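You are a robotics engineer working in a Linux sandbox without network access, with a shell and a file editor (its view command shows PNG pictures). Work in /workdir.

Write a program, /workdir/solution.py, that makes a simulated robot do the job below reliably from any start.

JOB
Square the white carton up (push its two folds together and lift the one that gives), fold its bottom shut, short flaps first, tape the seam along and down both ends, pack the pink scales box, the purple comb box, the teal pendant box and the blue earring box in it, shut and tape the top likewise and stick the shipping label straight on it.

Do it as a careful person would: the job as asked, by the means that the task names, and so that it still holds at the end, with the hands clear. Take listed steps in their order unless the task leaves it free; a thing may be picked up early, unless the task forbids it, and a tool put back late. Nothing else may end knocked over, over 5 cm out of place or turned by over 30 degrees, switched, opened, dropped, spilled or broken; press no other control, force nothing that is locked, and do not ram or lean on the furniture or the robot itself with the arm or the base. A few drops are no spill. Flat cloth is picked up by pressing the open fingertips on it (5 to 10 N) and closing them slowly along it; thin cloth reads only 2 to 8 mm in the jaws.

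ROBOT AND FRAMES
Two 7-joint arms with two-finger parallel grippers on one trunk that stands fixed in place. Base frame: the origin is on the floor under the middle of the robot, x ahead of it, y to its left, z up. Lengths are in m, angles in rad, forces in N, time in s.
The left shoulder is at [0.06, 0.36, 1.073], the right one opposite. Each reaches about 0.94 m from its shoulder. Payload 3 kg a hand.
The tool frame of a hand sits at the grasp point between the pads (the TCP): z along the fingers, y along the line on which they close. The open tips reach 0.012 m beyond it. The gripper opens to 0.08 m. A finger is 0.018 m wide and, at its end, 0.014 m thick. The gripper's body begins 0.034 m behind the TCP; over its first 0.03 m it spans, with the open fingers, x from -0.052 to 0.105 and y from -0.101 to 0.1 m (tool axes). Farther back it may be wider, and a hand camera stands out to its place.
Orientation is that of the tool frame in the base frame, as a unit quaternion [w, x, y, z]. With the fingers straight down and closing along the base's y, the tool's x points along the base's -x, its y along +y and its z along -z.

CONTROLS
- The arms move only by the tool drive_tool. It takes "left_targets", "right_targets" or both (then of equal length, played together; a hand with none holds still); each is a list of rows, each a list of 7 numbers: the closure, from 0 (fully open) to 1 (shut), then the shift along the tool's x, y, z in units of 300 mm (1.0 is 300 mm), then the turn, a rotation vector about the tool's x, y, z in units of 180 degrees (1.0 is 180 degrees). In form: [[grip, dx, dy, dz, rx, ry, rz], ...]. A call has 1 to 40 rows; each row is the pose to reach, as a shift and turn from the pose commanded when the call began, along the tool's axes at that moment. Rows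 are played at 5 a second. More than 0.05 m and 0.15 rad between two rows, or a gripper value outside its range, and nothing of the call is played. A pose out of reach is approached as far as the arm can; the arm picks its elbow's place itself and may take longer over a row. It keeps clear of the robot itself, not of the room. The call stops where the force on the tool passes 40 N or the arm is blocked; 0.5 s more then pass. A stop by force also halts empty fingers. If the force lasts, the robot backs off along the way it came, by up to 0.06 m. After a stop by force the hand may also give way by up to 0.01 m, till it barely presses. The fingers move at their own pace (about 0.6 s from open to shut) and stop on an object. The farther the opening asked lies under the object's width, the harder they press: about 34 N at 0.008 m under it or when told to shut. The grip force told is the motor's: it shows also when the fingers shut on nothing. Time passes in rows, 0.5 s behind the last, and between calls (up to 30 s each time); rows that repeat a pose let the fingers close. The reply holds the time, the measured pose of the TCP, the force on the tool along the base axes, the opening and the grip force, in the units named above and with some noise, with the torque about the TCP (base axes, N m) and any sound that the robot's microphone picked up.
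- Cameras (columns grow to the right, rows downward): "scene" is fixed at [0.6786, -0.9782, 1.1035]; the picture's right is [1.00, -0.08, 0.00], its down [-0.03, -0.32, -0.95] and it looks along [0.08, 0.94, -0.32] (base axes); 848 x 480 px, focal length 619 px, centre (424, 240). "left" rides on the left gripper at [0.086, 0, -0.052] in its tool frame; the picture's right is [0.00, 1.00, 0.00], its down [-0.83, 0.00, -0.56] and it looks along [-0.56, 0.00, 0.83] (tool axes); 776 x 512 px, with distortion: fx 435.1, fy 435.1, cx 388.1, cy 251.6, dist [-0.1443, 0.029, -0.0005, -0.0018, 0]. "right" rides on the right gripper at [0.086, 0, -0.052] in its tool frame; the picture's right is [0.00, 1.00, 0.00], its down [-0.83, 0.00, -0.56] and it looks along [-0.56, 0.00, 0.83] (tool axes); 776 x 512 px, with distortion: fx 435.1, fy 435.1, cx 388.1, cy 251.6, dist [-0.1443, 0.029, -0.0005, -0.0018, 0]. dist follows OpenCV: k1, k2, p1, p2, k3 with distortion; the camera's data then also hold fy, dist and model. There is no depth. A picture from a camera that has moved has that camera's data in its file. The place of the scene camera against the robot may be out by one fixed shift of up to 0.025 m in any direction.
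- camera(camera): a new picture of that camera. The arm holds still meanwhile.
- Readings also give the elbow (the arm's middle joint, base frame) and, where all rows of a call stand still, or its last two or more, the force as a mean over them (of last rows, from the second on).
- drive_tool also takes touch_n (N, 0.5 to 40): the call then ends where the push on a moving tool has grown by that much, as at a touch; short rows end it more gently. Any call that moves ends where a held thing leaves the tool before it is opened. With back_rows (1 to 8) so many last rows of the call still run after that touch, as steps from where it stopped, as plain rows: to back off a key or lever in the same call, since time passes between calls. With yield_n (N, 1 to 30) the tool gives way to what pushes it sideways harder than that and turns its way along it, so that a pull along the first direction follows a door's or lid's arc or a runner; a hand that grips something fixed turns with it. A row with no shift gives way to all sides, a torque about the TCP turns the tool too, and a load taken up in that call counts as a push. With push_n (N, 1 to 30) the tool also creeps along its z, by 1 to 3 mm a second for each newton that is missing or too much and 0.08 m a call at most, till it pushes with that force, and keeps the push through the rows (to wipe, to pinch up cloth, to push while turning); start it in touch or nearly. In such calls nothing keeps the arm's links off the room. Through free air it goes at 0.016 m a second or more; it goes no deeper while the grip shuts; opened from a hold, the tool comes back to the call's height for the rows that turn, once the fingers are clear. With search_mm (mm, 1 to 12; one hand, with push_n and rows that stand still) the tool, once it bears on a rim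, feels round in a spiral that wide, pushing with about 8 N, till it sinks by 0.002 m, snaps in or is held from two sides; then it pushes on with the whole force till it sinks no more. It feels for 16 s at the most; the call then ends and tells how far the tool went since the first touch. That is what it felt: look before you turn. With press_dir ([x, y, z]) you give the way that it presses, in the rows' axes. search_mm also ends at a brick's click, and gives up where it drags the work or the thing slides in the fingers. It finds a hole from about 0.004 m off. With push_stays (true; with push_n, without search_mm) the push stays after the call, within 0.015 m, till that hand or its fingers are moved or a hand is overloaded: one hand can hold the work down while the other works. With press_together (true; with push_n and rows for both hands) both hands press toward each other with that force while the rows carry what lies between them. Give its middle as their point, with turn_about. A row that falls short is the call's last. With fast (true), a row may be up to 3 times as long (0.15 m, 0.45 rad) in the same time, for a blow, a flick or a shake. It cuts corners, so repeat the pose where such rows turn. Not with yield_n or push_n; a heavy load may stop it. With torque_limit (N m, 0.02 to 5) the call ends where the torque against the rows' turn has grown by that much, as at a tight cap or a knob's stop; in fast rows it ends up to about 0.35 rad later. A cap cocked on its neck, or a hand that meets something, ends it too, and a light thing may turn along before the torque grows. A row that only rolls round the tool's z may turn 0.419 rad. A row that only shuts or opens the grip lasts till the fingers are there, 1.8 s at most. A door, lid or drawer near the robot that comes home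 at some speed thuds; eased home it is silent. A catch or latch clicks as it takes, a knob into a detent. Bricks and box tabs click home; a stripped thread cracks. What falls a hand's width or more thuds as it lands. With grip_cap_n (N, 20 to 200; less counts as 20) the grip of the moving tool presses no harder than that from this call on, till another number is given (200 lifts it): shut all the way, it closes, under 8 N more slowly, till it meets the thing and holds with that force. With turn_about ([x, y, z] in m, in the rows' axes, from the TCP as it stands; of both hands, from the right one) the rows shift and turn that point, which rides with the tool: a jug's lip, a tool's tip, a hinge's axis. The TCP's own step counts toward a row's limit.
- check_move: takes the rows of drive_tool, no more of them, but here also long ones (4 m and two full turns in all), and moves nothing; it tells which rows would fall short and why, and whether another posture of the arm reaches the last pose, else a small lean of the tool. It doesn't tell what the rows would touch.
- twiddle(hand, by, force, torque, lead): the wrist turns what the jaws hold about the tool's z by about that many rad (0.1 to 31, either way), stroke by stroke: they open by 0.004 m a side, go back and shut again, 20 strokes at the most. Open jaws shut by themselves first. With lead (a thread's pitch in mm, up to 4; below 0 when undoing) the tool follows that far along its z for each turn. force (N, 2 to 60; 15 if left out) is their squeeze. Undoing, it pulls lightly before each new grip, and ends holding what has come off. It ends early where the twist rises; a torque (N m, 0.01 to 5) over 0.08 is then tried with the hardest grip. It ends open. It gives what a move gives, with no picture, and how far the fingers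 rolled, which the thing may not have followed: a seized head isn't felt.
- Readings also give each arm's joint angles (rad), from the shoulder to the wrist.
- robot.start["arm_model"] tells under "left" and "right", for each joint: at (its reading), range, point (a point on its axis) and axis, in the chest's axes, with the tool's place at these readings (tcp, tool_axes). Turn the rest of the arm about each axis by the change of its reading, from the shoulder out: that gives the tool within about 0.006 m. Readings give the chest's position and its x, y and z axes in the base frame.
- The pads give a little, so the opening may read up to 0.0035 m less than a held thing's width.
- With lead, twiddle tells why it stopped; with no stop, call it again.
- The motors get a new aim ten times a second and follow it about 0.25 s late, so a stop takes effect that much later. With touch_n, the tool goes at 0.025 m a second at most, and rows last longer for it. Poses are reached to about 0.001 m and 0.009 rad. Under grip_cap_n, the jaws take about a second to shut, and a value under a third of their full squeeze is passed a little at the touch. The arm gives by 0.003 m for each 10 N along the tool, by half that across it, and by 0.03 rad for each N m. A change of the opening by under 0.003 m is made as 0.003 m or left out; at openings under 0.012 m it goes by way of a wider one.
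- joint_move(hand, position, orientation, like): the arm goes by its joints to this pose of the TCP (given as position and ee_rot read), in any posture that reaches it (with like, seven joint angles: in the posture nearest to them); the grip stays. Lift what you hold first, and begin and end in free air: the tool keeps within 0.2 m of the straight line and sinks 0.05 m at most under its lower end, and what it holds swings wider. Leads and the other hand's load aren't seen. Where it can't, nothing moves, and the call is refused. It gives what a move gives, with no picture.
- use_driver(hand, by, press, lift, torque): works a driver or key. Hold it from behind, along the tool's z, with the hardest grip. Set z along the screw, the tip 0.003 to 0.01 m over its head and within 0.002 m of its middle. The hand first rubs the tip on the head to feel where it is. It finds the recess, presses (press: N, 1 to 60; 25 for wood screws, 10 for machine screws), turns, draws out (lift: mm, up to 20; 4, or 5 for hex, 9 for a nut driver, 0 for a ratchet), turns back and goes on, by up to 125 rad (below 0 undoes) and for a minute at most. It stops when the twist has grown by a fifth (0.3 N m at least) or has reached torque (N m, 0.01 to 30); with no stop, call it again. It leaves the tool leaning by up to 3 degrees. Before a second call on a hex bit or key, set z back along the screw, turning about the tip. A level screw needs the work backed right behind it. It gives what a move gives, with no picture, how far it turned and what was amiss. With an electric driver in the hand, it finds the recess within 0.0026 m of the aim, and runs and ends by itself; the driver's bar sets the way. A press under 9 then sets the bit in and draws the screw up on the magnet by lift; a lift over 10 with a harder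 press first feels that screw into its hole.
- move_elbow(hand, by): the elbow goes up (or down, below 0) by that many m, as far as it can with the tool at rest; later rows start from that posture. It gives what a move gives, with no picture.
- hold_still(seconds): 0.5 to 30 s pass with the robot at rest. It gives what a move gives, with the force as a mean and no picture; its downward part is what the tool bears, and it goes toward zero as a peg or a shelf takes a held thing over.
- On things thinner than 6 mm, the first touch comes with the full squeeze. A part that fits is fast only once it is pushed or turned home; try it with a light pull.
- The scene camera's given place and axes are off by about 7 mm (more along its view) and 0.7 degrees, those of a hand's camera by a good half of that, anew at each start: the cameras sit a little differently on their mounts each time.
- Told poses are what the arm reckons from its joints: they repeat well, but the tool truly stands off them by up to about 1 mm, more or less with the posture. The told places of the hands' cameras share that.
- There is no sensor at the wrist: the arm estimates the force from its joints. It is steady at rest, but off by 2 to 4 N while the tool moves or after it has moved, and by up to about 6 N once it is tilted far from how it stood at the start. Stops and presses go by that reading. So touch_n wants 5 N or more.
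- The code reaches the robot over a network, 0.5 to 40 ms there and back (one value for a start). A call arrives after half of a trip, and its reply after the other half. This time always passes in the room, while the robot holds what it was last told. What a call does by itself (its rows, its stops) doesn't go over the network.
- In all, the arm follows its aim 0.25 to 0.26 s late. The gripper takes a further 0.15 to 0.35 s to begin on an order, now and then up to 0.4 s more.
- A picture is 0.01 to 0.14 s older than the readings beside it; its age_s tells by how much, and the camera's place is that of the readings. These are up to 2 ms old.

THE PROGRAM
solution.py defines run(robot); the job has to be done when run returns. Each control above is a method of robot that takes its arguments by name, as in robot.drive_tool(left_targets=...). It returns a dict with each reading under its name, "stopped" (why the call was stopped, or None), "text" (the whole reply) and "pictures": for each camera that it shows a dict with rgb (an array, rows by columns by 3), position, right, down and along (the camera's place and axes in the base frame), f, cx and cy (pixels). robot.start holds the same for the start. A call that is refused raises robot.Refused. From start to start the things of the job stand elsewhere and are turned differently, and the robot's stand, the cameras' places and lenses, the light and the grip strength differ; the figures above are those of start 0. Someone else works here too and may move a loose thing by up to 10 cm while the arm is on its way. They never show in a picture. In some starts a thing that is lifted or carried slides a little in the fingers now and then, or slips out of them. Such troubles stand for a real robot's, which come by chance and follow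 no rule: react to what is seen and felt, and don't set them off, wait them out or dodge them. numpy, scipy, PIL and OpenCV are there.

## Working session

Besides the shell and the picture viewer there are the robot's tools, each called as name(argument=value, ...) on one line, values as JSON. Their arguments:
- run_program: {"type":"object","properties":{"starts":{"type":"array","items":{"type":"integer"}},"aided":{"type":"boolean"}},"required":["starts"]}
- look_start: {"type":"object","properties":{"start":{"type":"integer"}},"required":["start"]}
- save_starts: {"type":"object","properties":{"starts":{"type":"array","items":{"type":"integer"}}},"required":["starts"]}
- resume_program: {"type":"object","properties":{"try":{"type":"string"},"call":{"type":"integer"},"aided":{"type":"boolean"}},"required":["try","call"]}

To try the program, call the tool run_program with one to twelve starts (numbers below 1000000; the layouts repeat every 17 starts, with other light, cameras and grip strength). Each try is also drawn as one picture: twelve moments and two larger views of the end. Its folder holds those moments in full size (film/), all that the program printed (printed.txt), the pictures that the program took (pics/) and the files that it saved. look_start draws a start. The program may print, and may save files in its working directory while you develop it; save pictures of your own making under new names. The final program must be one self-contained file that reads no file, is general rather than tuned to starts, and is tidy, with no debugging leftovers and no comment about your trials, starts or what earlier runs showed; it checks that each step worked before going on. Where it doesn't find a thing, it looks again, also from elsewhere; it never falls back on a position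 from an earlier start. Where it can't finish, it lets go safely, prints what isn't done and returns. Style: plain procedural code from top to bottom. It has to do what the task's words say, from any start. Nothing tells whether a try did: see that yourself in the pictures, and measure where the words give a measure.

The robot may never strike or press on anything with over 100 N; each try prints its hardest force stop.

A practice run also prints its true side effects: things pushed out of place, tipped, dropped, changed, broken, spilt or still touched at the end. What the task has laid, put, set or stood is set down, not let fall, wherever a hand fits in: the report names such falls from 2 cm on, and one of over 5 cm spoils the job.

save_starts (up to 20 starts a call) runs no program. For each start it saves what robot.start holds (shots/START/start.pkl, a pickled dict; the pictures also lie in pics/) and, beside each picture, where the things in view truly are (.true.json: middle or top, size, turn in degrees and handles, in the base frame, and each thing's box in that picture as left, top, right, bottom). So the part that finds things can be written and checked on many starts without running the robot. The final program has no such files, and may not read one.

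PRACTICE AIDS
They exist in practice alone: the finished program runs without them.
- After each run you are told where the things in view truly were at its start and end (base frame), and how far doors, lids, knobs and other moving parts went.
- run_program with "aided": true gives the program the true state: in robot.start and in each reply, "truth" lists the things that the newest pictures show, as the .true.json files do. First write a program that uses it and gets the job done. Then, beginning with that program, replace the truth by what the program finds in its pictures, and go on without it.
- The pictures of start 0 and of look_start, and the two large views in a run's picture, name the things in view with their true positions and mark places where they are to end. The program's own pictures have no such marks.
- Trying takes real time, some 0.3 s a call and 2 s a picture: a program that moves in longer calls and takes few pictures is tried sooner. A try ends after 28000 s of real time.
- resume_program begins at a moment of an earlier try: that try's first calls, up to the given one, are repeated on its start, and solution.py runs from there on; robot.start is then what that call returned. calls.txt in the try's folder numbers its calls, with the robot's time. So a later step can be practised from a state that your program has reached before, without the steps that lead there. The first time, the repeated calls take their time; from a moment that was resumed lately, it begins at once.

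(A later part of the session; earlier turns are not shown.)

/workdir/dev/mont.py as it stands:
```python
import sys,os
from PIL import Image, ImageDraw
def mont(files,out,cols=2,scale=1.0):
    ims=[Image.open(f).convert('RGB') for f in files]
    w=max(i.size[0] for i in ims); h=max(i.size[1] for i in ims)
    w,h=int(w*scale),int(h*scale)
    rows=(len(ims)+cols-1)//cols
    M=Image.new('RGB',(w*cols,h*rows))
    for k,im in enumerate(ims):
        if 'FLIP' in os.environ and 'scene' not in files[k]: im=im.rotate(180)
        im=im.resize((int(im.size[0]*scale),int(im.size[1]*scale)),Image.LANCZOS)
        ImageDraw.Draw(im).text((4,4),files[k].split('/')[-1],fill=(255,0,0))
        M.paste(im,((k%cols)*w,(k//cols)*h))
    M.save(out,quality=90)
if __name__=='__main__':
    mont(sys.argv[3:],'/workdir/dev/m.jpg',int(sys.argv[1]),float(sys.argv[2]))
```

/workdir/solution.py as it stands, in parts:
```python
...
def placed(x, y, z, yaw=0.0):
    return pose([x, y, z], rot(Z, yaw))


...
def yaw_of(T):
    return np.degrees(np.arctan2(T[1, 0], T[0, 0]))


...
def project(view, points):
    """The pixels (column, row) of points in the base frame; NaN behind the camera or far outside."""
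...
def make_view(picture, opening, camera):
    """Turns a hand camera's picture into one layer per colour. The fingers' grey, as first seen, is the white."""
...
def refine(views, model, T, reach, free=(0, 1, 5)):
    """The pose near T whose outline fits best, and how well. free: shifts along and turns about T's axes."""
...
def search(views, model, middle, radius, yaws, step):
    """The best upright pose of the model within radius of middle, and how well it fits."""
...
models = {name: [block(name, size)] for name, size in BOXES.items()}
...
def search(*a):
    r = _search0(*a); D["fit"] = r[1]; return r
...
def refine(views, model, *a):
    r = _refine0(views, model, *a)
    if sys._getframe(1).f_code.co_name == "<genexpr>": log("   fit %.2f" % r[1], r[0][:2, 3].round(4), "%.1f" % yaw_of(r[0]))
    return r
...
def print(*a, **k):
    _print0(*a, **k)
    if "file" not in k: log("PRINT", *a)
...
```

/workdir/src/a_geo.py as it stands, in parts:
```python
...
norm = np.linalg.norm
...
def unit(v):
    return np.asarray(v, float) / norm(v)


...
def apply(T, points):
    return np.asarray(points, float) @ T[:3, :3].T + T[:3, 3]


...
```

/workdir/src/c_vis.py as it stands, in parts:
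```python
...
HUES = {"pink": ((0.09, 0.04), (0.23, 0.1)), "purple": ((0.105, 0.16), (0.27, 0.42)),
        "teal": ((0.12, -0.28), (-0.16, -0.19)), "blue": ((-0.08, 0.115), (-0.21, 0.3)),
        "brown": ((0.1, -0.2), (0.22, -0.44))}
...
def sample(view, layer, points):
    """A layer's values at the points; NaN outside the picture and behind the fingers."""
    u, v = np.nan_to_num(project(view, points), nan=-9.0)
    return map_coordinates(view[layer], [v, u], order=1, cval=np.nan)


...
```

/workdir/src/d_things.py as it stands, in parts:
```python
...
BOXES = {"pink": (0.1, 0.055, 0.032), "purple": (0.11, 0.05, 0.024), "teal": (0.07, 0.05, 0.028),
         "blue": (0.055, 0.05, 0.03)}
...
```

run_program(starts=[43,44,45,47,49,50,51,52], aided=true)

```text
start 43: the program ran to its end; ended at 1158 s after 554 calls; force stops 0; side effects: none; picture: runs/087_start43/film.png
truly, at the start (base frame, m): white carton middle [0.725, -0.065, 0.742], turned -90.0 degrees; pink scales box middle [0.586, 0.123, 0.756], turned 176.0 degrees; white carton inside top [0.68, -0.065, 0.828], turned -90.0 degrees; purple comb box middle [0.718, 0.169, 0.752], turned 80.0 degrees; teal pendant box middle [0.59, 0.364, 0.754], turned -85.0 degrees; blue earring box middle [0.723, 0.354, 0.755], turned 147.0 degrees; shipping label middle [0.83, 0.17, 0.815], turned -90.0 degrees; white carton front bottom flap middle [0.631, -0.065, 0.742], turned to 0.0 degrees (shut 90.0, open 0.0); white carton back bottom flap middle [0.631, -0.235, 0.752], turned to 0.0 degrees (shut 90.0, open 0.0); white carton left bottom flap middle [0.635, -0.03, 0.749], turned to 0.0 degrees (shut 90.0, open 0.0); white carton back wall middle [0.725, -0.235, 0.752], turned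 to 178.0 degrees (shut 90.0, open 0.0); white carton left wall middle [0.725, -0.03, 0.749], turned to 2.0 degrees (shut 90.0, open 0.0); white carton right bottom flap middle [0.635, -0.27, 0.745], turned to -0.0 degrees (shut 90.0, open 0.0); white carton right wall middle [0.725, -0.27, 0.745], turned to 2.0 degrees (shut 90.0, open 0.0); label feeder middle [0.856, 0.17, 0.777], turned -90.0 degrees; white carton front top flap middle [0.819, -0.065, 0.742], turned to 0.0 degrees (shut 90.0, open 0.0)
truly, at the end (base frame, m): white carton middle [0.638, -0.056, 0.795], turned 1.0 degrees; shipping label middle [0.644, -0.1, 0.847], turned -89.0 degrees; teal tape gun middle [0.737, -0.474, 0.769], turned 2.0 degrees; white carton back top flap middle [0.638, -0.187, 0.843], turned to 90.3 degrees (shut 90.0, open 0.0); white carton back wall middle [0.639, -0.23, 0.792], turned to 89.6 degrees (shut 90.0, open 0.0); white carton front top flap middle [0.638, -0.1, 0.845], turned to 90.4 degrees (shut 90.0, open 0.0); white carton left top flap middle [0.56, -0.145, 0.838], turned to 93.3 degrees (shut 90.0, open 0.0); label feeder middle [0.856, 0.17, 0.777], turned -90.0 degrees; white carton right top flap middle [0.717, -0.142, 0.839], turned to 92.3 degrees (shut 90.0, open 0.0); white carton left wall middle [0.517, -0.145, 0.794], turned to 90.4 degrees (shut 90.0, open 0.0)
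truly, parts that move: white carton front bottom flap turns from 90 (shut) to 0 (open) degrees: 0 at the start, 0 to 89.3 on the way, 89.2 at the end; white carton back bottom flap turns from 90 (shut) to 0 (open) degrees: 0 at the start, 0 to 89.5 on the way, 89.2 at the end; white carton left bottom flap turns from 90 (shut) to 0 (open) degrees: 0 at the start, 0 to 160.3 on the way, 89.7 at the end; white carton back wall turns from 90 (shut) to 0 (open) degrees: 178 at the start, 45 to 178 on the way, 89.6 at the end; white carton left wall turns from 90 (shut) to 0 (open) degrees: 2 at the start, 2 to 135 on the way, 90.4 at the end; white carton right bottom flap turns from 90 (shut) to 0 (open) degrees: -0 at the start, -0 to 154.4 on the way, 89.7 at the end; white carton right wall turns from 90 (shut) to 0 (open) degrees: 2 at the start, 2 to 135 on the way, 90.4 at the end; white carton front top flap turns from 90 (shut) to 0 (open) degrees: 0 at the start, -0.3 to 90.4 on the way, 90.4 at the end
Laying the gun down, because the tape does not take on the carton's end.

start 44: the program ran to its end; ended at 830 s after 397 calls; force stops 0; side effects: none; picture: runs/087_start44/film.png
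truly, at the start (base frame, m): white carton middle [0.725, -0.201, 0.742], turned -94.0 degrees; pink scales box middle [0.605, 0.047, 0.756], turned -87.0 degrees; white carton inside top [0.681, -0.198, 0.828], turned -94.0 degrees; purple comb box middle [0.713, 0.068, 0.752], turned 89.0 degrees; teal pendant box middle [0.66, 0.181, 0.754], turned -173.0 degrees; blue earring box middle [0.76, 0.23, 0.755], turned 73.0 degrees; shipping label middle [0.83, 0.07, 0.815], turned -90.0 degrees; white carton front bottom flap middle [0.631, -0.195, 0.742], turned to 0.0 degrees (shut 90.0, open 0.0); white carton left bottom flap middle [0.638, -0.16, 0.749], turned to 0.0 degrees (shut 90.0, open 0.0); white carton back bottom flap middle [0.62, -0.364, 0.752], turned to 0.0 degrees (shut 90.0, open 0.0); white carton left wall middle [0.727, -0.166, 0.749], turned to 2.0 degrees (shut 90.0, open 0.0); white carton right bottom flap middle [0.622, -0.4, 0.745], turned to -0.0 degrees (shut 90.0, open 0.0); white carton back wall middle [0.714, -0.37, 0.752], turned to 178.0 degrees (shut 90.0, open 0.0); white carton right wall middle [0.712, -0.406, 0.745], turned to 2.0 degrees (shut 90.0, open 0.0); white carton left top flap middle [0.817, -0.172, 0.749], turned to 0.0 degrees (shut 90.0, open 0.0); white carton front top flap middle [0.819, -0.207, 0.742], turned to 0.0 degrees (shut 90.0, open 0.0)
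truly, at the end (base frame, m): white carton middle [0.643, -0.052, 0.793], turned 1.0 degrees; pink scales box middle [0.633, -0.138, 0.762], turned -89.0 degrees; purple comb box middle [0.642, -0.138, 0.789], turned 91.0 degrees; blue earring box middle [0.703, 0.092, 0.755], turned 113.0 degrees; shipping label middle [0.83, 0.07, 0.815], turned -90.0 degrees; label feeder middle [0.856, 0.07, 0.777], turned -90.0 degrees; white carton front top flap middle [0.643, -0.053, 0.887], turned to 1.0 degrees (shut 90.0, open 0.0); white carton front bottom flap middle [0.644, -0.095, 0.742], turned to 90.1 degrees (shut 90.0, open 0.0); white carton right wall middle [0.764, -0.136, 0.793], turned to 91.6 degrees (shut 90.0, open 0.0); white carton right top flap middle [0.764, -0.137, 0.883], turned to 0.0 degrees (shut 90.0, open 0.0); white carton left bottom flap middle [0.563, -0.142, 0.746], turned to 89.8 degrees (shut 90.0, open 0.0); white carton back bottom flap middle [0.64, -0.182, 0.742], turned to 89.8 degrees (shut 90.0, open 0.0); white carton left wall middle [0.52, -0.141, 0.793], turned to 91.6 degrees (shut 90.0, open 0.0); white carton left top flap middle [0.521, -0.142, 0.883], turned to 0.4 degrees (shut 90.0, open 0.0); white carton back wall middle [0.641, -0.226, 0.792], turned to 88.4 degrees (shut 90.0, open 0.0); white carton back top flap middle [0.641, -0.225, 0.886], turned to 0.8 degrees (shut 90.0, open 0.0)
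truly, parts that move: white carton front bottom flap turns from 90 (shut) to 0 (open) degrees: 0 at the start, 0 to 90.2 on the way, 90.1 at the end; white carton left bottom flap turns from 90 (shut) to 0 (open) degrees: 0 at the start, 0 to 162 on the way, 89.8 at the end; white carton back bottom flap turns from 90 (shut) to 0 (open) degrees: 0 at the start, 0 to 90 on the way, 89.8 at the end; white carton left wall turns from 90 (shut) to 0 (open) degrees: 2 at the start, 2 to 135 on the way, 91.6 at the end; white carton right bottom flap turns from 90 (shut) to 0 (open) degrees: -0 at the start, -0 to 153.7 on the way, 89.8 at the end; white carton back wall turns from 90 (shut) to 0 (open) degrees: 178 at the start, 45 to 178 on the way, 88.4 at the end; white carton right wall turns from 90 (shut) to 0 (open) degrees: 2 at the start, 2 to 135 on the way, 91.6 at the end; white carton left top flap turns from 90 (shut) to 0 (open) degrees: 0 at the start, 0 to 0.4 on the way, 0.4 at the end
Laying the gun down, because the gun has slid in the fingers.
TROUBLE pack the boxes the blue box could not be grasped

start 45: the program ran to its end; ended at 1098 s after 518 calls; force stops 0; side effects: none; picture: runs/087_start45/film.png
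truly, at the start (base frame, m): white carton middle [0.712, -0.223, 0.742], turned -78.0 degrees; pink scales box middle [0.608, 0.025, 0.756], turned 180.0 degrees; white carton inside top [0.668, -0.232, 0.828], turned -78.0 degrees; purple comb box middle [0.762, 0.02, 0.752], turned 103.0 degrees; teal pendant box middle [0.609, 0.192, 0.754], turned 171.0 degrees; blue earring box middle [0.723, 0.165, 0.755], turned 167.0 degrees; shipping label middle [0.875, 0.052, 0.815], turned -106.0 degrees; white carton back bottom flap middle [0.654, -0.408, 0.752], turned to 0.0 degrees (shut 90.0, open 0.0); white carton front bottom flap middle [0.62, -0.242, 0.742], turned to 0.0 degrees (shut 90.0, open 0.0); white carton right bottom flap middle [0.665, -0.442, 0.745], turned to -0.0 degrees (shut 90.0, open 0.0); white carton left bottom flap middle [0.616, -0.206, 0.749], turned to 0.0 degrees (shut 90.0, open 0.0); white carton back wall middle [0.746, -0.389, 0.752], turned to 178.0 degrees (shut 90.0, open 0.0); white carton left wall middle [0.705, -0.188, 0.749], turned to 2.0 degrees (shut 90.0, open 0.0); white carton back top flap middle [0.838, -0.37, 0.752], turned to 0.0 degrees (shut 90.0, open 0.0); white carton front top flap middle [0.804, -0.204, 0.742], turned to 0.0 degrees (shut 90.0, open 0.0); white carton left top flap middle [0.793, -0.17, 0.749], turned to 0.0 degrees (shut 90.0, open 0.0)
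truly, at the end (base frame, m): white carton middle [0.641, -0.054, 0.794], turned 1.0 degrees; shipping label middle [0.645, -0.099, 0.846], turned -89.0 degrees; teal tape gun middle [0.724, -0.618, 0.769], turned -12.0 degrees; white carton back top flap middle [0.642, -0.185, 0.843], turned to 90.3 degrees (shut 90.0, open 0.0); white carton back wall middle [0.643, -0.228, 0.792], turned to 89.0 degrees (shut 90.0, open 0.0); white carton front top flap middle [0.642, -0.098, 0.844], turned to 90.4 degrees (shut 90.0, open 0.0); white carton left top flap middle [0.563, -0.144, 0.838], turned to 92.8 degrees (shut 90.0, open 0.0); white carton right top flap middle [0.721, -0.139, 0.837], turned to 93.9 degrees (shut 90.0, open 0.0); white carton left wall middle [0.52, -0.144, 0.793], turned to 91.0 degrees (shut 90.0, open 0.0)
truly, parts that move: white carton back bottom flap turns from 90 (shut) to 0 (open) degrees: 0 at the start, 0 to 89.6 on the way, 89.6 at the end; white carton front bottom flap turns from 90 (shut) to 0 (open) degrees: 0 at the start, 0 to 89.6 on the way, 89.6 at the end; white carton right bottom flap turns from 90 (shut) to 0 (open) degrees: -0 at the start, -0 to 153.2 on the way, 89.7 at the end; white carton left bottom flap turns from 90 (shut) to 0 (open) degrees: 0 at the start, 0 to 161.3 on the way, 89.7 at the end; white carton back wall turns from 90 (shut) to 0 (open) degrees: 178 at the start, 45 to 178 on the way, 89 at the end; white carton left wall turns from 90 (shut) to 0 (open) degrees: 2 at the start, 2 to 135 on the way, 91 at the end; white carton back top flap turns from 90 (shut) to 0 (open) degrees: 0 at the start, -0.1 to 90.4 on the way, 90.3 at the end; white carton front top flap turns from 90 (shut)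 to 0 (open) degrees: 0 at the start, 0 to 90.4 on the way, 90.4 at the end

start 47: the program ran to its end; ended at 2247 s after 1091 calls; force stops 0; side effects: none; picture: runs/087_start47/film.png
truly, at the start (base frame, m): white carton middle [0.725, -0.165, 0.742], turned -90.0 degrees; pink scales box middle [0.59, 0.014, 0.756], turned 118.0 degrees; white carton inside top [0.68, -0.165, 0.828], turned -90.0 degrees; purple comb box middle [0.746, 0.038, 0.752], turned 99.0 degrees; teal pendant box middle [0.628, 0.268, 0.754], turned -136.0 degrees; blue earring box middle [0.609, 0.157, 0.755], turned -46.0 degrees; shipping label middle [0.83, 0.07, 0.815], turned -90.0 degrees; white carton back bottom flap middle [0.631, -0.335, 0.752], turned to 0.0 degrees (shut 90.0, open 0.0); white carton front bottom flap middle [0.631, -0.165, 0.742], turned to 0.0 degrees (shut 90.0, open 0.0); white carton left bottom flap middle [0.635, -0.13, 0.749], turned to 0.0 degrees (shut 90.0, open 0.0); white carton right bottom flap middle [0.635, -0.37, 0.745], turned to -0.0 degrees (shut 90.0, open 0.0); white carton back wall middle [0.725, -0.335, 0.752], turned to 178.0 degrees (shut 90.0, open 0.0); white carton left wall middle [0.725, -0.13, 0.749], turned to 2.0 degrees (shut 90.0, open 0.0); white carton right wall middle [0.725, -0.37, 0.745], turned to 2.0 degrees (shut 90.0, open 0.0); white carton back top flap middle [0.819, -0.335, 0.752], turned to 0.0 degrees (shut 90.0, open 0.0); white carton front top flap middle [0.819, -0.165, 0.742], turned to 0.0 degrees (shut 90.0, open 0.0)
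truly, at the end (base frame, m): white carton middle [0.648, -0.05, 0.792], turned 2.0 degrees; shipping label middle [0.655, -0.092, 0.845], turned -88.0 degrees; white carton back top flap middle [0.648, -0.181, 0.843], turned to 90.1 degrees (shut 90.0, open 0.0); teal tape gun middle [0.774, -0.574, 0.769], turned 3.0 degrees; white carton back wall middle [0.649, -0.224, 0.792], turned to 88.4 degrees (shut 90.0, open 0.0); white carton front top flap middle [0.65, -0.093, 0.843], turned to 90.3 degrees (shut 90.0, open 0.0); white carton left top flap middle [0.57, -0.141, 0.837], turned to 92.4 degrees (shut 90.0, open 0.0); label feeder middle [0.856, 0.07, 0.777], turned -90.0 degrees; white carton left wall middle [0.527, -0.141, 0.792], turned to 91.6 degrees (shut 90.0, open 0.0); white carton right top flap middle [0.727, -0.133, 0.837], turned to 93.1 degrees (shut 90.0, open 0.0)
truly, parts that move: white carton back bottom flap turns from 90 (shut) to 0 (open) degrees: 0 at the start, 0 to 90 on the way, 90 at the end; white carton front bottom flap turns from 90 (shut) to 0 (open) degrees: 0 at the start, 0 to 90.3 on the way, 90 at the end; white carton left bottom flap turns from 90 (shut) to 0 (open) degrees: 0 at the start, 0 to 159 on the way, 89.7 at the end; white carton right bottom flap turns from 90 (shut) to 0 (open) degrees: -0 at the start, -0 to 150 on the way, 89.7 at the end; white carton back wall turns from 90 (shut) to 0 (open) degrees: 178 at the start, 45 to 178 on the way, 88.4 at the end; white carton left wall turns from 90 (shut) to 0 (open) degrees: 2 at the start, 2 to 135 on the way, 91.6 at the end; white carton right wall turns from 90 (shut) to 0 (open) degrees: 2 at the start, 2 to 135 on the way, 91.6 at the end; white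 carton back top flap turns from 90 (shut) to 0 (open) degrees: 0 at the start, 0 to 90.4 on the way, 90.1 at the end
Laying the gun down, because the gun catches on the carton.
Laying the gun down, because the gun catches on the carton.
Laying the gun down, because the gun catches on the carton.

start 49: the program ran to its end; ended at 1060 s after 485 calls; force stops 0; side effects: none; picture: runs/087_start49/film.png
truly, at the start (base frame, m): white carton middle [0.741, -0.165, 0.742], turned -83.0 degrees; pink scales box middle [0.603, 0.039, 0.756], turned -85.0 degrees; white carton inside top [0.697, -0.171, 0.828], turned -83.0 degrees; purple comb box middle [0.676, 0.067, 0.752], turned -91.0 degrees; teal pendant box middle [0.603, 0.249, 0.754], turned 89.0 degrees; blue earring box middle [0.698, 0.208, 0.755], turned 18.0 degrees; shipping label middle [0.845, 0.082, 0.815], turned -101.0 degrees; white carton front bottom flap middle [0.648, -0.177, 0.742], turned to 0.0 degrees (shut 90.0, open 0.0); white carton left bottom flap middle [0.648, -0.142, 0.749], turned to 0.0 degrees (shut 90.0, open 0.0); white carton back bottom flap middle [0.669, -0.346, 0.752], turned to 0.0 degrees (shut 90.0, open 0.0); white carton right bottom flap middle [0.678, -0.38, 0.745], turned to -0.0 degrees (shut 90.0, open 0.0); white carton left wall middle [0.737, -0.131, 0.749], turned to 2.0 degrees (shut 90.0, open 0.0); white carton back wall middle [0.762, -0.334, 0.752], turned to 178.0 degrees (shut 90.0, open 0.0); white carton right wall middle [0.767, -0.369, 0.745], turned to 2.0 degrees (shut 90.0, open 0.0); label feeder middle [0.87, 0.078, 0.777], turned -101.0 degrees; white carton left top flap middle [0.826, -0.119, 0.749],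 turned to 0.0 degrees (shut 90.0, open 0.0)
truly, at the end (base frame, m): white carton middle [0.639, -0.052, 0.792], turned 1.0 degrees; shipping label middle [0.641, -0.095, 0.846], turned -90.0 degrees; white carton back top flap middle [0.635, -0.183, 0.845], turned to 88.0 degrees (shut 90.0, open 0.0); white carton back wall middle [0.636, -0.226, 0.792], turned to 87.9 degrees (shut 90.0, open 0.0); white carton front top flap middle [0.64, -0.095, 0.844], turned to 88.2 degrees (shut 90.0, open 0.0); teal tape gun middle [0.81, -0.516, 0.769], turned 7.0 degrees; white carton left top flap middle [0.559, -0.142, 0.837], turned to 92.6 degrees (shut 90.0, open 0.0); white carton right top flap middle [0.716, -0.136, 0.837], turned to 92.2 degrees (shut 90.0, open 0.0); label feeder middle [0.871, 0.078, 0.777], turned -101.0 degrees; white carton left wall middle [0.516, -0.141, 0.792], turned to 92.1 degrees (shut 90.0, open 0.0)
truly, parts that move: white carton front bottom flap turns from 90 (shut) to 0 (open) degrees: 0 at the start, 0 to 90.3 on the way, 90 at the end; white carton left bottom flap turns from 90 (shut) to 0 (open) degrees: 0 at the start, 0 to 159.3 on the way, 89.9 at the end; white carton back bottom flap turns from 90 (shut) to 0 (open) degrees: 0 at the start, 0 to 90.3 on the way, 90 at the end; white carton right bottom flap turns from 90 (shut) to 0 (open) degrees: -0 at the start, -0 to 156.2 on the way, 89.9 at the end; white carton left wall turns from 90 (shut) to 0 (open) degrees: 2 at the start, 2 to 135 on the way, 92.1 at the end; white carton back wall turns from 90 (shut) to 0 (open) degrees: 178 at the start, 45 to 178 on the way, 87.9 at the end; white carton right wall turns from 90 (shut) to 0 (open) degrees: 2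 at the start, 2 to 135 on the way, 92.1 at the end; white carton left top flap turns from 90 (shut) to 0 (open) degrees: 0 at the start, 0 to 159 on the way, 92.6 at the end

start 50: the program ran to its end; ended at 1043 s after 484 calls; force stops 0; side effects: none; picture: runs/087_start50/film.png
truly, at the start (base frame, m): white carton middle [0.707, -0.13, 0.742], turned -75.0 degrees; pink scales box middle [0.647, 0.139, 0.756], turned -4.0 degrees; white carton inside top [0.664, -0.142, 0.828], turned -75.0 degrees; purple comb box middle [0.774, 0.142, 0.752], turned 174.0 degrees; teal pendant box middle [0.651, 0.248, 0.754], turned 67.0 degrees; blue earring box middle [0.745, 0.227, 0.755], turned -98.0 degrees; shipping label middle [0.907, 0.106, 0.815], turned -121.0 degrees; white carton back bottom flap middle [0.662, -0.319, 0.752], turned to 0.0 degrees (shut 90.0, open 0.0); white carton front bottom flap middle [0.617, -0.155, 0.742], turned to 0.0 degrees (shut 90.0, open 0.0); white carton left bottom flap middle [0.611, -0.12, 0.749], turned to 0.0 degrees (shut 90.0, open 0.0); white carton right bottom flap middle [0.675, -0.352, 0.745], turned to -0.0 degrees (shut 90.0, open 0.0); white carton back wall middle [0.752, -0.294, 0.752], turned to 178.0 degrees (shut 90.0, open 0.0); white carton left wall middle [0.698, -0.096, 0.749], turned to 2.0 degrees (shut 90.0, open 0.0); white carton right wall middle [0.762, -0.328, 0.745], turned to 2.0 degrees (shut 90.0, open 0.0); white carton back top flap middle [0.843, -0.269, 0.752], turned to 0.0 degrees (shut 90.0, open 0.0); white carton front top flap middle [0.797, -0.105, 0.742], turned to 0.0 degrees (shut 90.0, open 0.0)
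truly, at the end (base frame, m): white carton middle [0.638, -0.052, 0.793], turned 2.0 degrees; shipping label middle [0.644, -0.097, 0.846], turned -88.0 degrees; white carton back top flap middle [0.638, -0.183, 0.843], turned to 89.9 degrees (shut 90.0, open 0.0); white carton back wall middle [0.64, -0.226, 0.792], turned to 88.4 degrees (shut 90.0, open 0.0); teal tape gun middle [0.802, -0.484, 0.769], turned 4.0 degrees; white carton front top flap middle [0.64, -0.096, 0.844], turned to 90.0 degrees (shut 90.0, open 0.0); white carton left top flap middle [0.56, -0.144, 0.839], turned to 91.3 degrees (shut 90.0, open 0.0); white carton right top flap middle [0.718, -0.135, 0.837], turned to 93.5 degrees (shut 90.0, open 0.0); white carton left wall middle [0.517, -0.144, 0.793], turned to 91.6 degrees (shut 90.0, open 0.0)
truly, parts that move: white carton back bottom flap turns from 90 (shut) to 0 (open) degrees: 0 at the start, 0 to 90 on the way, 89.7 at the end; white carton front bottom flap turns from 90 (shut) to 0 (open) degrees: 0 at the start, 0 to 89.7 on the way, 89.7 at the end; white carton left bottom flap turns from 90 (shut) to 0 (open) degrees: 0 at the start, 0 to 160.9 on the way, 89.7 at the end; white carton right bottom flap turns from 90 (shut) to 0 (open) degrees: -0 at the start, -0 to 154 on the way, 89.7 at the end; white carton back wall turns from 90 (shut) to 0 (open) degrees: 178 at the start, 45 to 178 on the way, 88.4 at the end; white carton left wall turns from 90 (shut) to 0 (open) degrees: 2 at the start, 2 to 135 on the way, 91.6 at the end; white carton right wall turns from 90 (shut) to 0 (open) degrees: 2 at the start, 2 to 135 on the way, 91.6 at the end; white carton back top flap turns from 90 (shut) to 0 (open)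 degrees: 0 at the start, 0 to 90.1 on the way, 89.9 at the end

start 51: the program ran to its end; ended at 1714 s after 800 calls; force stops 0; side effects: none; picture: runs/087_start51/film.png
truly, at the start (base frame, m): white carton middle [0.72, -0.217, 0.742], turned -93.0 degrees; pink scales box middle [0.696, -0.006, 0.756], turned -88.0 degrees; white carton inside top [0.676, -0.215, 0.828], turned -93.0 degrees; purple comb box middle [0.782, 0.021, 0.752], turned -83.0 degrees; teal pendant box middle [0.607, 0.011, 0.754], turned -93.0 degrees; blue earring box middle [0.684, 0.168, 0.755], turned 101.0 degrees; shipping label middle [0.897, 0.11, 0.815], turned -62.0 degrees; white carton front bottom flap middle [0.627, -0.213, 0.742], turned to 0.0 degrees (shut 90.0, open 0.0); white carton left bottom flap middle [0.632, -0.178, 0.749], turned to 0.0 degrees (shut 90.0, open 0.0); white carton back bottom flap middle [0.619, -0.382, 0.752], turned to 0.0 degrees (shut 90.0, open 0.0); white carton right bottom flap middle [0.621, -0.418, 0.745], turned to -0.0 degrees (shut 90.0, open 0.0); white carton left wall middle [0.722, -0.182, 0.749], turned to 2.0 degrees (shut 90.0, open 0.0); label feeder middle [0.92, 0.122, 0.777], turned -62.0 degrees; white carton back wall middle [0.713, -0.387, 0.752], turned to 178.0 degrees (shut 90.0, open 0.0); white carton right wall middle [0.711, -0.422, 0.745], turned to 2.0 degrees (shut 90.0, open 0.0); white carton left top flap middle [0.812, -0.186, 0.749], turned to 0.0 degrees (shut 90.0, open 0.0)
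truly, at the end (base frame, m): white carton middle [0.644, -0.05, 0.792], turned 2.0 degrees; shipping label middle [0.647, -0.095, 0.846], turned -89.0 degrees; white carton back top flap middle [0.641, -0.181, 0.844], turned to 88.9 degrees (shut 90.0, open 0.0); white carton back wall middle [0.642, -0.224, 0.792], turned to 87.9 degrees (shut 90.0, open 0.0); white carton front top flap middle [0.645, -0.093, 0.844], turned to 89.1 degrees (shut 90.0, open 0.0); white carton left top flap middle [0.564, -0.141, 0.838], turned to 91.1 degrees (shut 90.0, open 0.0); teal tape gun middle [0.856, -0.552, 0.769], turned 4.0 degrees; white carton right top flap middle [0.722, -0.133, 0.837], turned to 92.8 degrees (shut 90.0, open 0.0); white carton left wall middle [0.521, -0.141, 0.792], turned to 92.1 degrees (shut 90.0, open 0.0)
truly, parts that move: white carton front bottom flap turns from 90 (shut) to 0 (open) degrees: 0 at the start, 0 to 90.3 on the way, 90 at the end; white carton left bottom flap turns from 90 (shut) to 0 (open) degrees: 0 at the start, 0 to 159.9 on the way, 89.7 at the end; white carton back bottom flap turns from 90 (shut) to 0 (open) degrees: 0 at the start, 0 to 90.3 on the way, 90 at the end; white carton right bottom flap turns from 90 (shut) to 0 (open) degrees: -0 at the start, -0.1 to 156.4 on the way, 89.7 at the end; white carton left wall turns from 90 (shut) to 0 (open) degrees: 2 at the start, 2 to 135 on the way, 92.1 at the end; white carton back wall turns from 90 (shut) to 0 (open) degrees: 178 at the start, 45 to 178 on the way, 87.9 at the end; white carton right wall turns from 90 (shut) to 0 (open) degrees: 2 at the start, 2 to 135 on the way, 92.1 at the end; white carton left top flap turns from 90 (shut) to 0 (open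) degrees: 0 at the start, 0 to 157.3 on the way, 91.1 at the end
Laying the gun down, because the gun has slid in the fingers.
Laying the gun down, because a held thing slipped out of the fingers.
The tape gun is not back yet, because a held thing slipped out of the fingers.
Laying the gun down, because the gun has slid in the fingers.
Laying the gun down, because a held thing slipped out of the fingers.
Laying the gun down, because a held thing slipped out of the fingers.

start 52: the program ran to its end; ended at 1825 s after 859 calls; force stops 0; side effects: none; picture: runs/087_start52/film.png
truly, at the start (base frame, m): white carton middle [0.72, -0.195, 0.742], turned -86.0 degrees; pink scales box middle [0.758, 0.228, 0.756], turned -58.0 degrees; white carton inside top [0.676, -0.198, 0.828], turned -86.0 degrees; purple comb box middle [0.76, 0.058, 0.752], turned -134.0 degrees; teal pendant box middle [0.657, 0.129, 0.754], turned 80.0 degrees; blue earring box middle [0.901, 0.206, 0.755], turned -23.0 degrees; shipping label middle [0.899, 0.033, 0.815], turned -85.0 degrees; white carton front bottom flap middle [0.627, -0.201, 0.742], turned to 0.0 degrees (shut 90.0, open 0.0); white carton left bottom flap middle [0.628, -0.166, 0.749], turned to 0.0 degrees (shut 90.0, open 0.0); white carton back bottom flap middle [0.638, -0.371, 0.752], turned to 0.0 degrees (shut 90.0, open 0.0); white carton right bottom flap middle [0.645, -0.406, 0.745], turned to -0.0 degrees (shut 90.0, open 0.0); white carton left wall middle [0.718, -0.16, 0.749], turned to 2.0 degrees (shut 90.0, open 0.0); white carton back wall middle [0.732, -0.364, 0.752], turned to 178.0 degrees (shut 90.0, open 0.0); white carton right wall middle [0.734, -0.4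, 0.745], turned to 2.0 degrees (shut 90.0, open 0.0); white carton left top flap middle [0.808, -0.154, 0.749], turned to 0.0 degrees (shut 90.0, open 0.0); white carton front top flap middle [0.814, -0.189, 0.742], turned to 0.0 degrees (shut 90.0, open 0.0)
truly, at the end (base frame, m): white carton middle [0.64, -0.053, 0.792], turned 1.0 degrees; shipping label middle [0.647, -0.097, 0.845], turned -89.0 degrees; white carton back top flap middle [0.64, -0.183, 0.843], turned to 89.9 degrees (shut 90.0, open 0.0); white carton back wall middle [0.64, -0.227, 0.792], turned to 89.4 degrees (shut 90.0, open 0.0); white carton front top flap middle [0.641, -0.096, 0.843], turned to 90.3 degrees (shut 90.0, open 0.0); white carton left top flap middle [0.562, -0.141, 0.838], turned to 91.9 degrees (shut 90.0, open 0.0); white carton right top flap middle [0.719, -0.138, 0.837], turned to 92.7 degrees (shut 90.0, open 0.0); white carton left wall middle [0.519, -0.141, 0.792], turned to 90.6 degrees (shut 90.0, open 0.0)
truly, parts that move: white carton front bottom flap turns from 90 (shut) to 0 (open) degrees: 0 at the start, 0 to 90.3 on the way, 90 at the end; white carton left bottom flap turns from 90 (shut) to 0 (open) degrees: 0 at the start, 0 to 159.7 on the way, 89.7 at the end; white carton back bottom flap turns from 90 (shut) to 0 (open) degrees: 0 at the start, 0 to 90.3 on the way, 90 at the end; white carton right bottom flap turns from 90 (shut) to 0 (open) degrees: -0 at the start, -0 to 155.8 on the way, 89.7 at the end; white carton left wall turns from 90 (shut) to 0 (open) degrees: 2 at the start, 2 to 135 on the way, 90.6 at the end; white carton back wall turns from 90 (shut) to 0 (open) degrees: 178 at the start, 45 to 178 on the way, 89.4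 at the end; white carton right wall turns from 90 (shut) to 0 (open) degrees: 2 at the start, 2 to 135 on the way, 90.6 at the end; white carton left top flap turns from 90 (shut) to 0 (open) degrees: 0 at the start, 0 to 158.6 on the way, 91.9 at the end
Laying the gun down, because the gun has slid in the fingers.
Laying the gun down, because the gun has slid in the fingers.
Laying the gun down, because the gun has slid in the fingers.
Laying the gun down, because the gun has slid in the fingers.
Laying the gun down, because the gun has slid in the fingers.
Laying the gun down, because the gun has slid in the fingers.
Laying the gun down, because the gun has slid in the fingers.
Laying the gun down, because the gun has slid in the fingers.
```

```bash
cd /workdir; grep -v "pic v" runs/087_start44/log.txt | grep -v "^     = C" | awk '/^33[0-9] /{p=1} p' | head -48 | cut -c1-150; python3 dev/mont.py 3 0.55 $(ls runs/087_start44/v*_left_*.png | tail -4 | head -3)
```

```text
330 t711 in_carton/travel:198 l[642, -136, 980] F[1, 3, 1] T0.16 w61.8 e13,121
332 t715 locate/travel:198 l[642, 183, 980] F[0, 1, 1] T0.05 w61.8 e26,135
   see teal True 1.00 [0.6623 0.182 ] 6.9 err [2 1 0] -0 0.3s
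   see blue True 0.75 [0.7643 0.2295] 73.3 err [ 4 -1  0] 0 0.3s
334 t717 pick_box/grip:169 l[642, 182, 980] F[0, 0, 1] T0.05 w65.9 e26,135
335 t719 hover/travel:198 l[654, 182, 800] F[1, 2, 1] T0.06 w65.9 e21,127
336 t720 travel/settle:177 l[654, 181, 801] F[1, 2, 1] T0.01 w65.9 e21,127
   see teal True 1.00 [0.661  0.1815] 6.7 err [1 0 0] -0 0.4s
338 t721 pack_boxes/pick_box:650 l[653, 180, 791] F[2, 1, 0] T0.25 w65.9 e20,126
339 t724 pack_boxes/pick_box:651 l[653, 180, 756] F[2, 0, -1] T0.23 w65.9 e20,124
340 t725 pick_box/grip:169 l[653, 180, 756] F[2, 0, -1] T0.22 w49.0 e20,124
     = teal[.66 .18 .754] y-173.0 t0
341 t730 stow_box/travel:198 l[640, -108, 981] F[2, 2, 1] T0.06 w49.0 e17,125
     = teal[.64 -.115 .978] y91.0 t0
342 t731 travel/settle:177 l[642, -108, 980] F[3, 1, 0] T0.30 w49.0 e17,125
     = teal[.642 -.116 .977] y91.0 t0
343 t732 pack_boxes/stow_box:669 l[642, -164, 960] F[0, 2, 1] T-0.10 w49.0 e14,119
     = teal[.642 -.171 .957] y91.0 t0
344 t738 pack_boxes/stow_box:670 l[642, -164, 828] F[1, 2, -1] T0.13 w49.0 e13,114
     = teal[.642 -.171 .825] y91.0 t0
345 t740 pack_boxes/stow_box:676 l[643, -165, 819] F[1, 0, 2] T0.21 w49.0 e13,114 TOUCH
346 t741 stow_box/grip:169 l[643, -165, 819] F[1, 0, 2] T0.19 w61.8 e13,114
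     = teal[.643 -.172 .815] y91.0 t4
347 t743 pack_boxes/stow_box:678 l[642, -164, 960] F[1, 2, -1] T0.04 w61.8 e15,119
348 t744 in_carton/travel:198 l[641, -136, 980] F[0, 1, 2] T-0.08 w61.8 e16,123
349 t745 travel/settle:177 l[642, -136, 980] F[0, 0, 0] T-0.17 w61.8 e16,123
351 t749 locate/travel:198 l[740, 230, 981] F[1, 1, -2] T0.01 w61.8 e25,129
   see blue True 0.72 [0.7614 0.231 ] 73.2 err [1 1 0] 0 0.2s
353 t750 pick_box/grip:169 l[740, 230, 981] F[1, 1, -2] T0.00 w65.9 e25,129
354 t755 hover/travel:198 l[764, 239, 801] F[1, 2, 0] T0.14 w65.9 e28,121
   see blue True 0.50 [0.7597 0.2294] 72.3 err [ 0 -1  0] -1 0.3s
356 t756 pack_boxes/pick_box:650 l[762, 237, 792] F[0, 0, 1] T0.01 w65.9 e27,121
357 t759 pack_boxes/pick_box:651 l[762, 237, 757] F[1, 0, 0] T0.17 w65.9 e27,119
358 t760 pick_box/grip:169 l[762, 237, 757] F[1, 0, 0] T0.18 w49.0 e27,119
     = blue[.759 .23 .755] y73.0 t0
359 t765 stow_box/travel:198 l[699, 58, 980] F[1, 2, -1] T0.00 w32.6 e20,128 heard: thud stopped in row 21 (left hand): the held thing left the tool; 
     = blue[.703 .092 .755] y113.0 t0
360 t766 pack_boxes/grip:169 l[699, 57, 980] F[1, 1, 0] T0.05 w62.4 e20,128
361 t770 in_carton/travel:198 l[641, -137, 980] F[2, 3, 0] T0.35 w62.4 e12,121
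363 t774 locate/travel:198 l[679, 58, 980] F[2, -1, 0] T0.14 w62.4 e20,130
   see blue True 0.88 [0.7072 0.0946] -66.0 err [4 3 0] 1 0.3s
365 t777 drag_box/grip:169 l[679, 58, 980] F[2, -1, 0] T0.13 w20.5 e20,130
366 t780 hover/travel:198 l[708, 95, 822] F[2, 0, -1] T0.27 w20.5 e20,123
   see blue True 0.49 [0.7125 0.0858] -66.5 err [ 9 -6  0] 1 0.3s
368 t782 drag_box/grip:169 l[708, 95, 822] F[2, 0, -1] T0.27 w20.5 e20,123
369 t785 hover/travel:198 l[712, 86, 822] F[1, 4, 2] T0.09 w20.5 e18,122
   see blue True 0.96 [0.705  0.0935] -65.5 err [2 1 0] 1 0.3s
371 t787 drag_box/grip:169 l[713, 86, 822] F[2, 3, 2] T0.20 w20.5 e18,122
```

View /workdir/dev/m.jpg

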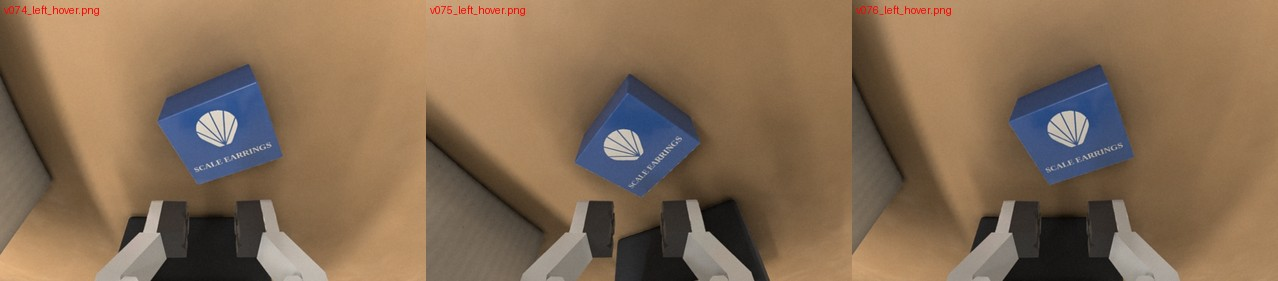

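```bash
cd /workdir; cat dev/reg.py; cat > dev/lv.py <<'E'
import sys, json, glob, numpy as np, cv2
sys.path.insert(0,'/workdir')
import solution as s
NAMES = {"pink": "pink scales box", "purple": "purple comb box", "teal": "teal pendant box", "blue": "blue earring box", "gun": "teal tape gun", "label": "shipping label"}
def load(f):
    j=json.load(open(f[:-4]+'.json')); p={k:np.array(v) if isinstance(v,list) and k!='truth' else v for k,v in j.items()}
    p['rgb']=cv2.imread(f)[...,::-1]
    cam={k:(np.array(v) if isinstance(v,list) else v) for k,v in j['camera'].items()}
    return s.make_view(p,j['opening'],cam), j
def truth(j,name):
    for t in j['truth'] or []:
        if t['name']==NAMES[name]: return s.placed(*t['centre'],t['yaw']),t
    return None,None
E
cat > /tmp/b.py <<'E'
import sys; sys.path.insert(0,'/workdir/dev')
from lv import *
ims=[]
for f in ['runs/087_start44/v074_left_hover.png','runs/087_start44/v075_left_hover.png','runs/086_start43/v066_left_locate.png']:
    v,j=load(f); T,_=truth(j,'blue'); last=np.array(j['things']['blue'])
    print(f, 'truth fit', s.refine([v],s.models['blue'],T,0.004)[1], 'unmoved', s.refine([v],s.models['blue'],last,0.004)[1], 'search', s.search([v],s.models['blue'],last[:3,3],0.13,s.yaw_of(last)+np.arange(-90,90,9),0.008)[1])
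    u,w=s.project(v,T[:3,3]); u,w=int(u),int(w); r=140 if 'hover' in f else 70
    c=lambda a: cv2.resize(a[max(0,w-r):w+r,u-r:u+r],(400,400))
    ims.append(np.vstack([c(cv2.imread(f)),c(cv2.cvtColor(np.uint8(np.nan_to_num(v['blue'])*255),cv2.COLOR_GRAY2BGR))]))
cv2.imwrite('dev/m.jpg',np.hstack(ims))
E
python3 /tmp/b.py
```

```text
exec(open('/workdir/dev/vt.py').read())
import re
def cases(runs):
    out=[]
    for d in sorted(glob.glob('runs/*')):
        if int(d[5:8]) not in runs or not os.path.exists(d+'/log.txt'): continue
        step=0; k=0
        for l in open(d+'/log.txt'):
            m=re.match(r'#### STEP (\d)',l)
            if m: step=int(m.group(1)); k=0
            if step==4 and 'carry_carton' in l: k=1
            m=re.search(r'pic v(\d+)_left_locate_carton',l)
            if m:
                stage={1:'lying',2:'standing',3:'bottom up',4:'on end' if k else 'bottom up',5:'open',6:'open',7:'shut',8:'shut'}[step]
                n=int(m.group(1)); out.append((d,n,stage))
    return out
def relayer(v,c,lo,span,rad=0.1,soft=1):
    u,w,light=(v[k]-c[k] for k in ('red','yellow','light'))
    v['white']=np.clip((1+1/soft)-np.hypot(u-0.03,w+0.04)/rad/soft,0,1)*np.clip(light+lo,0,span)/span+0*v['black']
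def load(d,n):
    vs=[]
    for i in (0,1):
        f=glob.glob('%s/v%03d_*locate_carton.png'%(d,n+i))[0]; v=runview(f); v['c']=json.load(open(f[:-3]+'json'))['camera']; vs.append(v)
    return vs
def true_pose(vs,stage):
    T={**vs[0]['truth'],**vs[1]['truth']}
    if 'white carton' not in T: return None
    f=np.array(T['white carton']['centre'])
    if 'white carton back wall' not in T: return None
    b=np.array(T['white carton back wall']['centre']); m=(f+b)/2
    yaw=np.degrees(np.arctan2(*(f-b)[1::-1]))-90
    if stage not in ('lying','on end'): yaw=(T['white carton']['yaw']+45)%90-45
    return m[0],m[1],yaw
if __name__=='__main__':
    VAR=[(1.2,.6,.1,1),(1.9,.7,.1,1),(1.9,.7,.1,1.5),(2.2,1.2,.08,2)]
    part=int(sys.argv[1]); res=[]
    for d,n,stage in cases(range(80,84))[part::2]:
        vs=load(d,n); t=true_pose(vs,stage)
        if t is None: continue
        shape_carton(stage,placed(t[0]+.003,t[1]-.003,0,t[2]+1)); row=[]
        for var in VAR:
            for v in vs: relayer(v,v['c'],*var)
            fits=[refine([v],models['carton'],things['carton'],0.01) for v in vs]
            row.append([[(T[0,3]-t[0])*1000,(T[1,3]-t[1])*1000,yaw_of(T)-t[2],f] for T,f in fits])
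        res.append((d,n,stage,np.array(row)))
    pickle.dump(res,open('dev/reg%d.pkl'%part,'wb'))
runs/087_start44/v074_left_hover.png truth fit 0.9523801206085603 unmoved 0.9521151793675453 search 0.9522928728450433
runs/087_start44/v075_left_hover.png truth fit 0.4614702294428539 unmoved 0.4841203047636051 search 0.4839340768570234
runs/086_start43/v066_left_locate.png truth fit 0.48238557610878724 unmoved 0.5106941577413252 search 0.6529389312047578
```

View /workdir/dev/m.jpg

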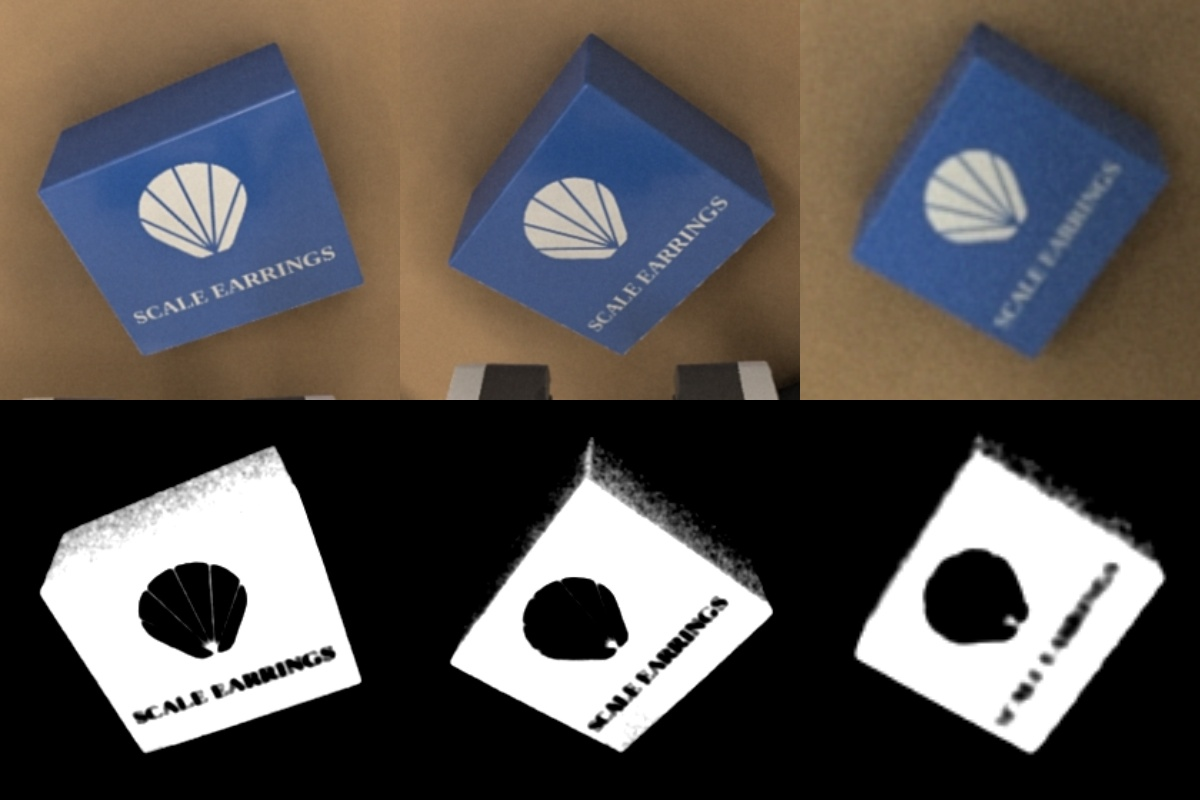

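```bash
cd /workdir; cat > dev/cols.py <<'E'
import sys; sys.path.insert(0,'/workdir/dev')
from lv import *
import pickle
fs=sorted(glob.glob('runs/08[2-7]_*/v*_left_hover.png')+glob.glob('runs/08[2-7]_*/v*_left_locate.png'))[int(sys.argv[1])::2]
out=[]
for f in fs:
    try: v,j=load(f)
    except Exception as e: continue
    c=j['camera']; eye=v['eye'][:3,3]
    def col(P): return np.array([s.sample(v,k,P)-c[k]+0*s.sample(v,'black',P) for k in ('red','yellow','light')]).T
    for name,size in s.BOXES.items():
        T,t=truth(j,name)
        if T is None or t['tilt'] not in (0,180) or T[2,3]>0.76: continue
        if s.norm(T[:2,3]-v['tool'][:2,3])>0.06: continue
        a,b,h=np.array(size)/2
        P=s.apply(T,[[x*(a-.004),y*(b-.003),h] for x in (-1,0,1) for y in (-1,1)])
        out.append((f,name,'top',np.nanmedian(col(P),0)))
        for n,w,d in ((s.X,b,a),(-s.X,b,a),(s.Y,a,b),(-s.Y,a,b)):
            m=s.apply(T,n*d); cosv=s.unit(eye-m)@(T[:3,:3]@n)
            if cosv>0.3:
                P=s.apply(T,[n*d+np.cross(n,s.Z)*w*k+s.Z*h*z for k in (-.6,0,.6) for z in (-.6,-.3)])
                out.append((f,name,'side',np.nanmedian(col(P),0)))
        P=s.apply(T,[[x*(a+.008),y*(b+.008),-h] for x in (-1,1) for y in (-1,1)])
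        out.append((f,'table','top',np.nanmedian(col(P),0)))
    T,t=truth(j,'label')
    if T is not None and T[0,3]>0.74 and T[2,3]<0.82:
        L=np.array(j['things']['label'])
        out.append((f,'feeder','top',np.nanmedian(col(s.apply(L,[[x,y,0] for x in (0,.03,.06) for y in (-.05,.05)])),0)))
        out.append((f,'label','top',np.nanmedian(col(s.apply(L,[[x,y,0] for x in (-.03,0,.03) for y in (-.033,.033)])),0)))
pickle.dump(out,open('dev/cols%s.pkl'%sys.argv[1],'wb'))
E
(python3 -W ignore dev/cols.py 0 & python3 -W ignore dev/cols.py 1; wait); cat > /tmp/c.py <<'E'
import pickle,numpy as np,cv2,sys
sys.path.insert(0,'/workdir'); import solution as s
o=pickle.load(open('dev/cols0.pkl','rb'))+pickle.load(open('dev/cols1.pkl','rb'))
im=np.full((900,1000,3),255,np.uint8)
px=lambda u,v:(int(600+u*400),int(520-v*400))
C={'pink':(180,100,255),'purple':(160,0,120),'teal':(130,140,0),'blue':(255,60,0),'table':(40,120,180),'feeder':(0,0,0),'label':(150,150,150)}
for g in np.arange(-1.4,1.3,0.2):
    cv2.line(im,px(g,-2),px(g,2),(230,230,230) if abs(g)>.01 else (150,150,150)); cv2.line(im,px(-2,g),px(2,g),(230,230,230) if abs(g)>.01 else (150,150,150))
for f,n,k,c in o:
    if np.isfinite(c).all():
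        if k=='top': cv2.circle(im,px(*c[:2]),2,C[n],-1)
        else: cv2.drawMarker(im,px(*c[:2]),C[n],cv2.MARKER_TILTED_CROSS,7)
for n,(a,b) in s.HUES.items(): cv2.arrowedLine(im,px(*a),px(*b),(0,0,255),2)
cv2.imwrite('dev/m.jpg',im); print(len(o))
E
python3 /tmp/c.py
```

```text
2781
```

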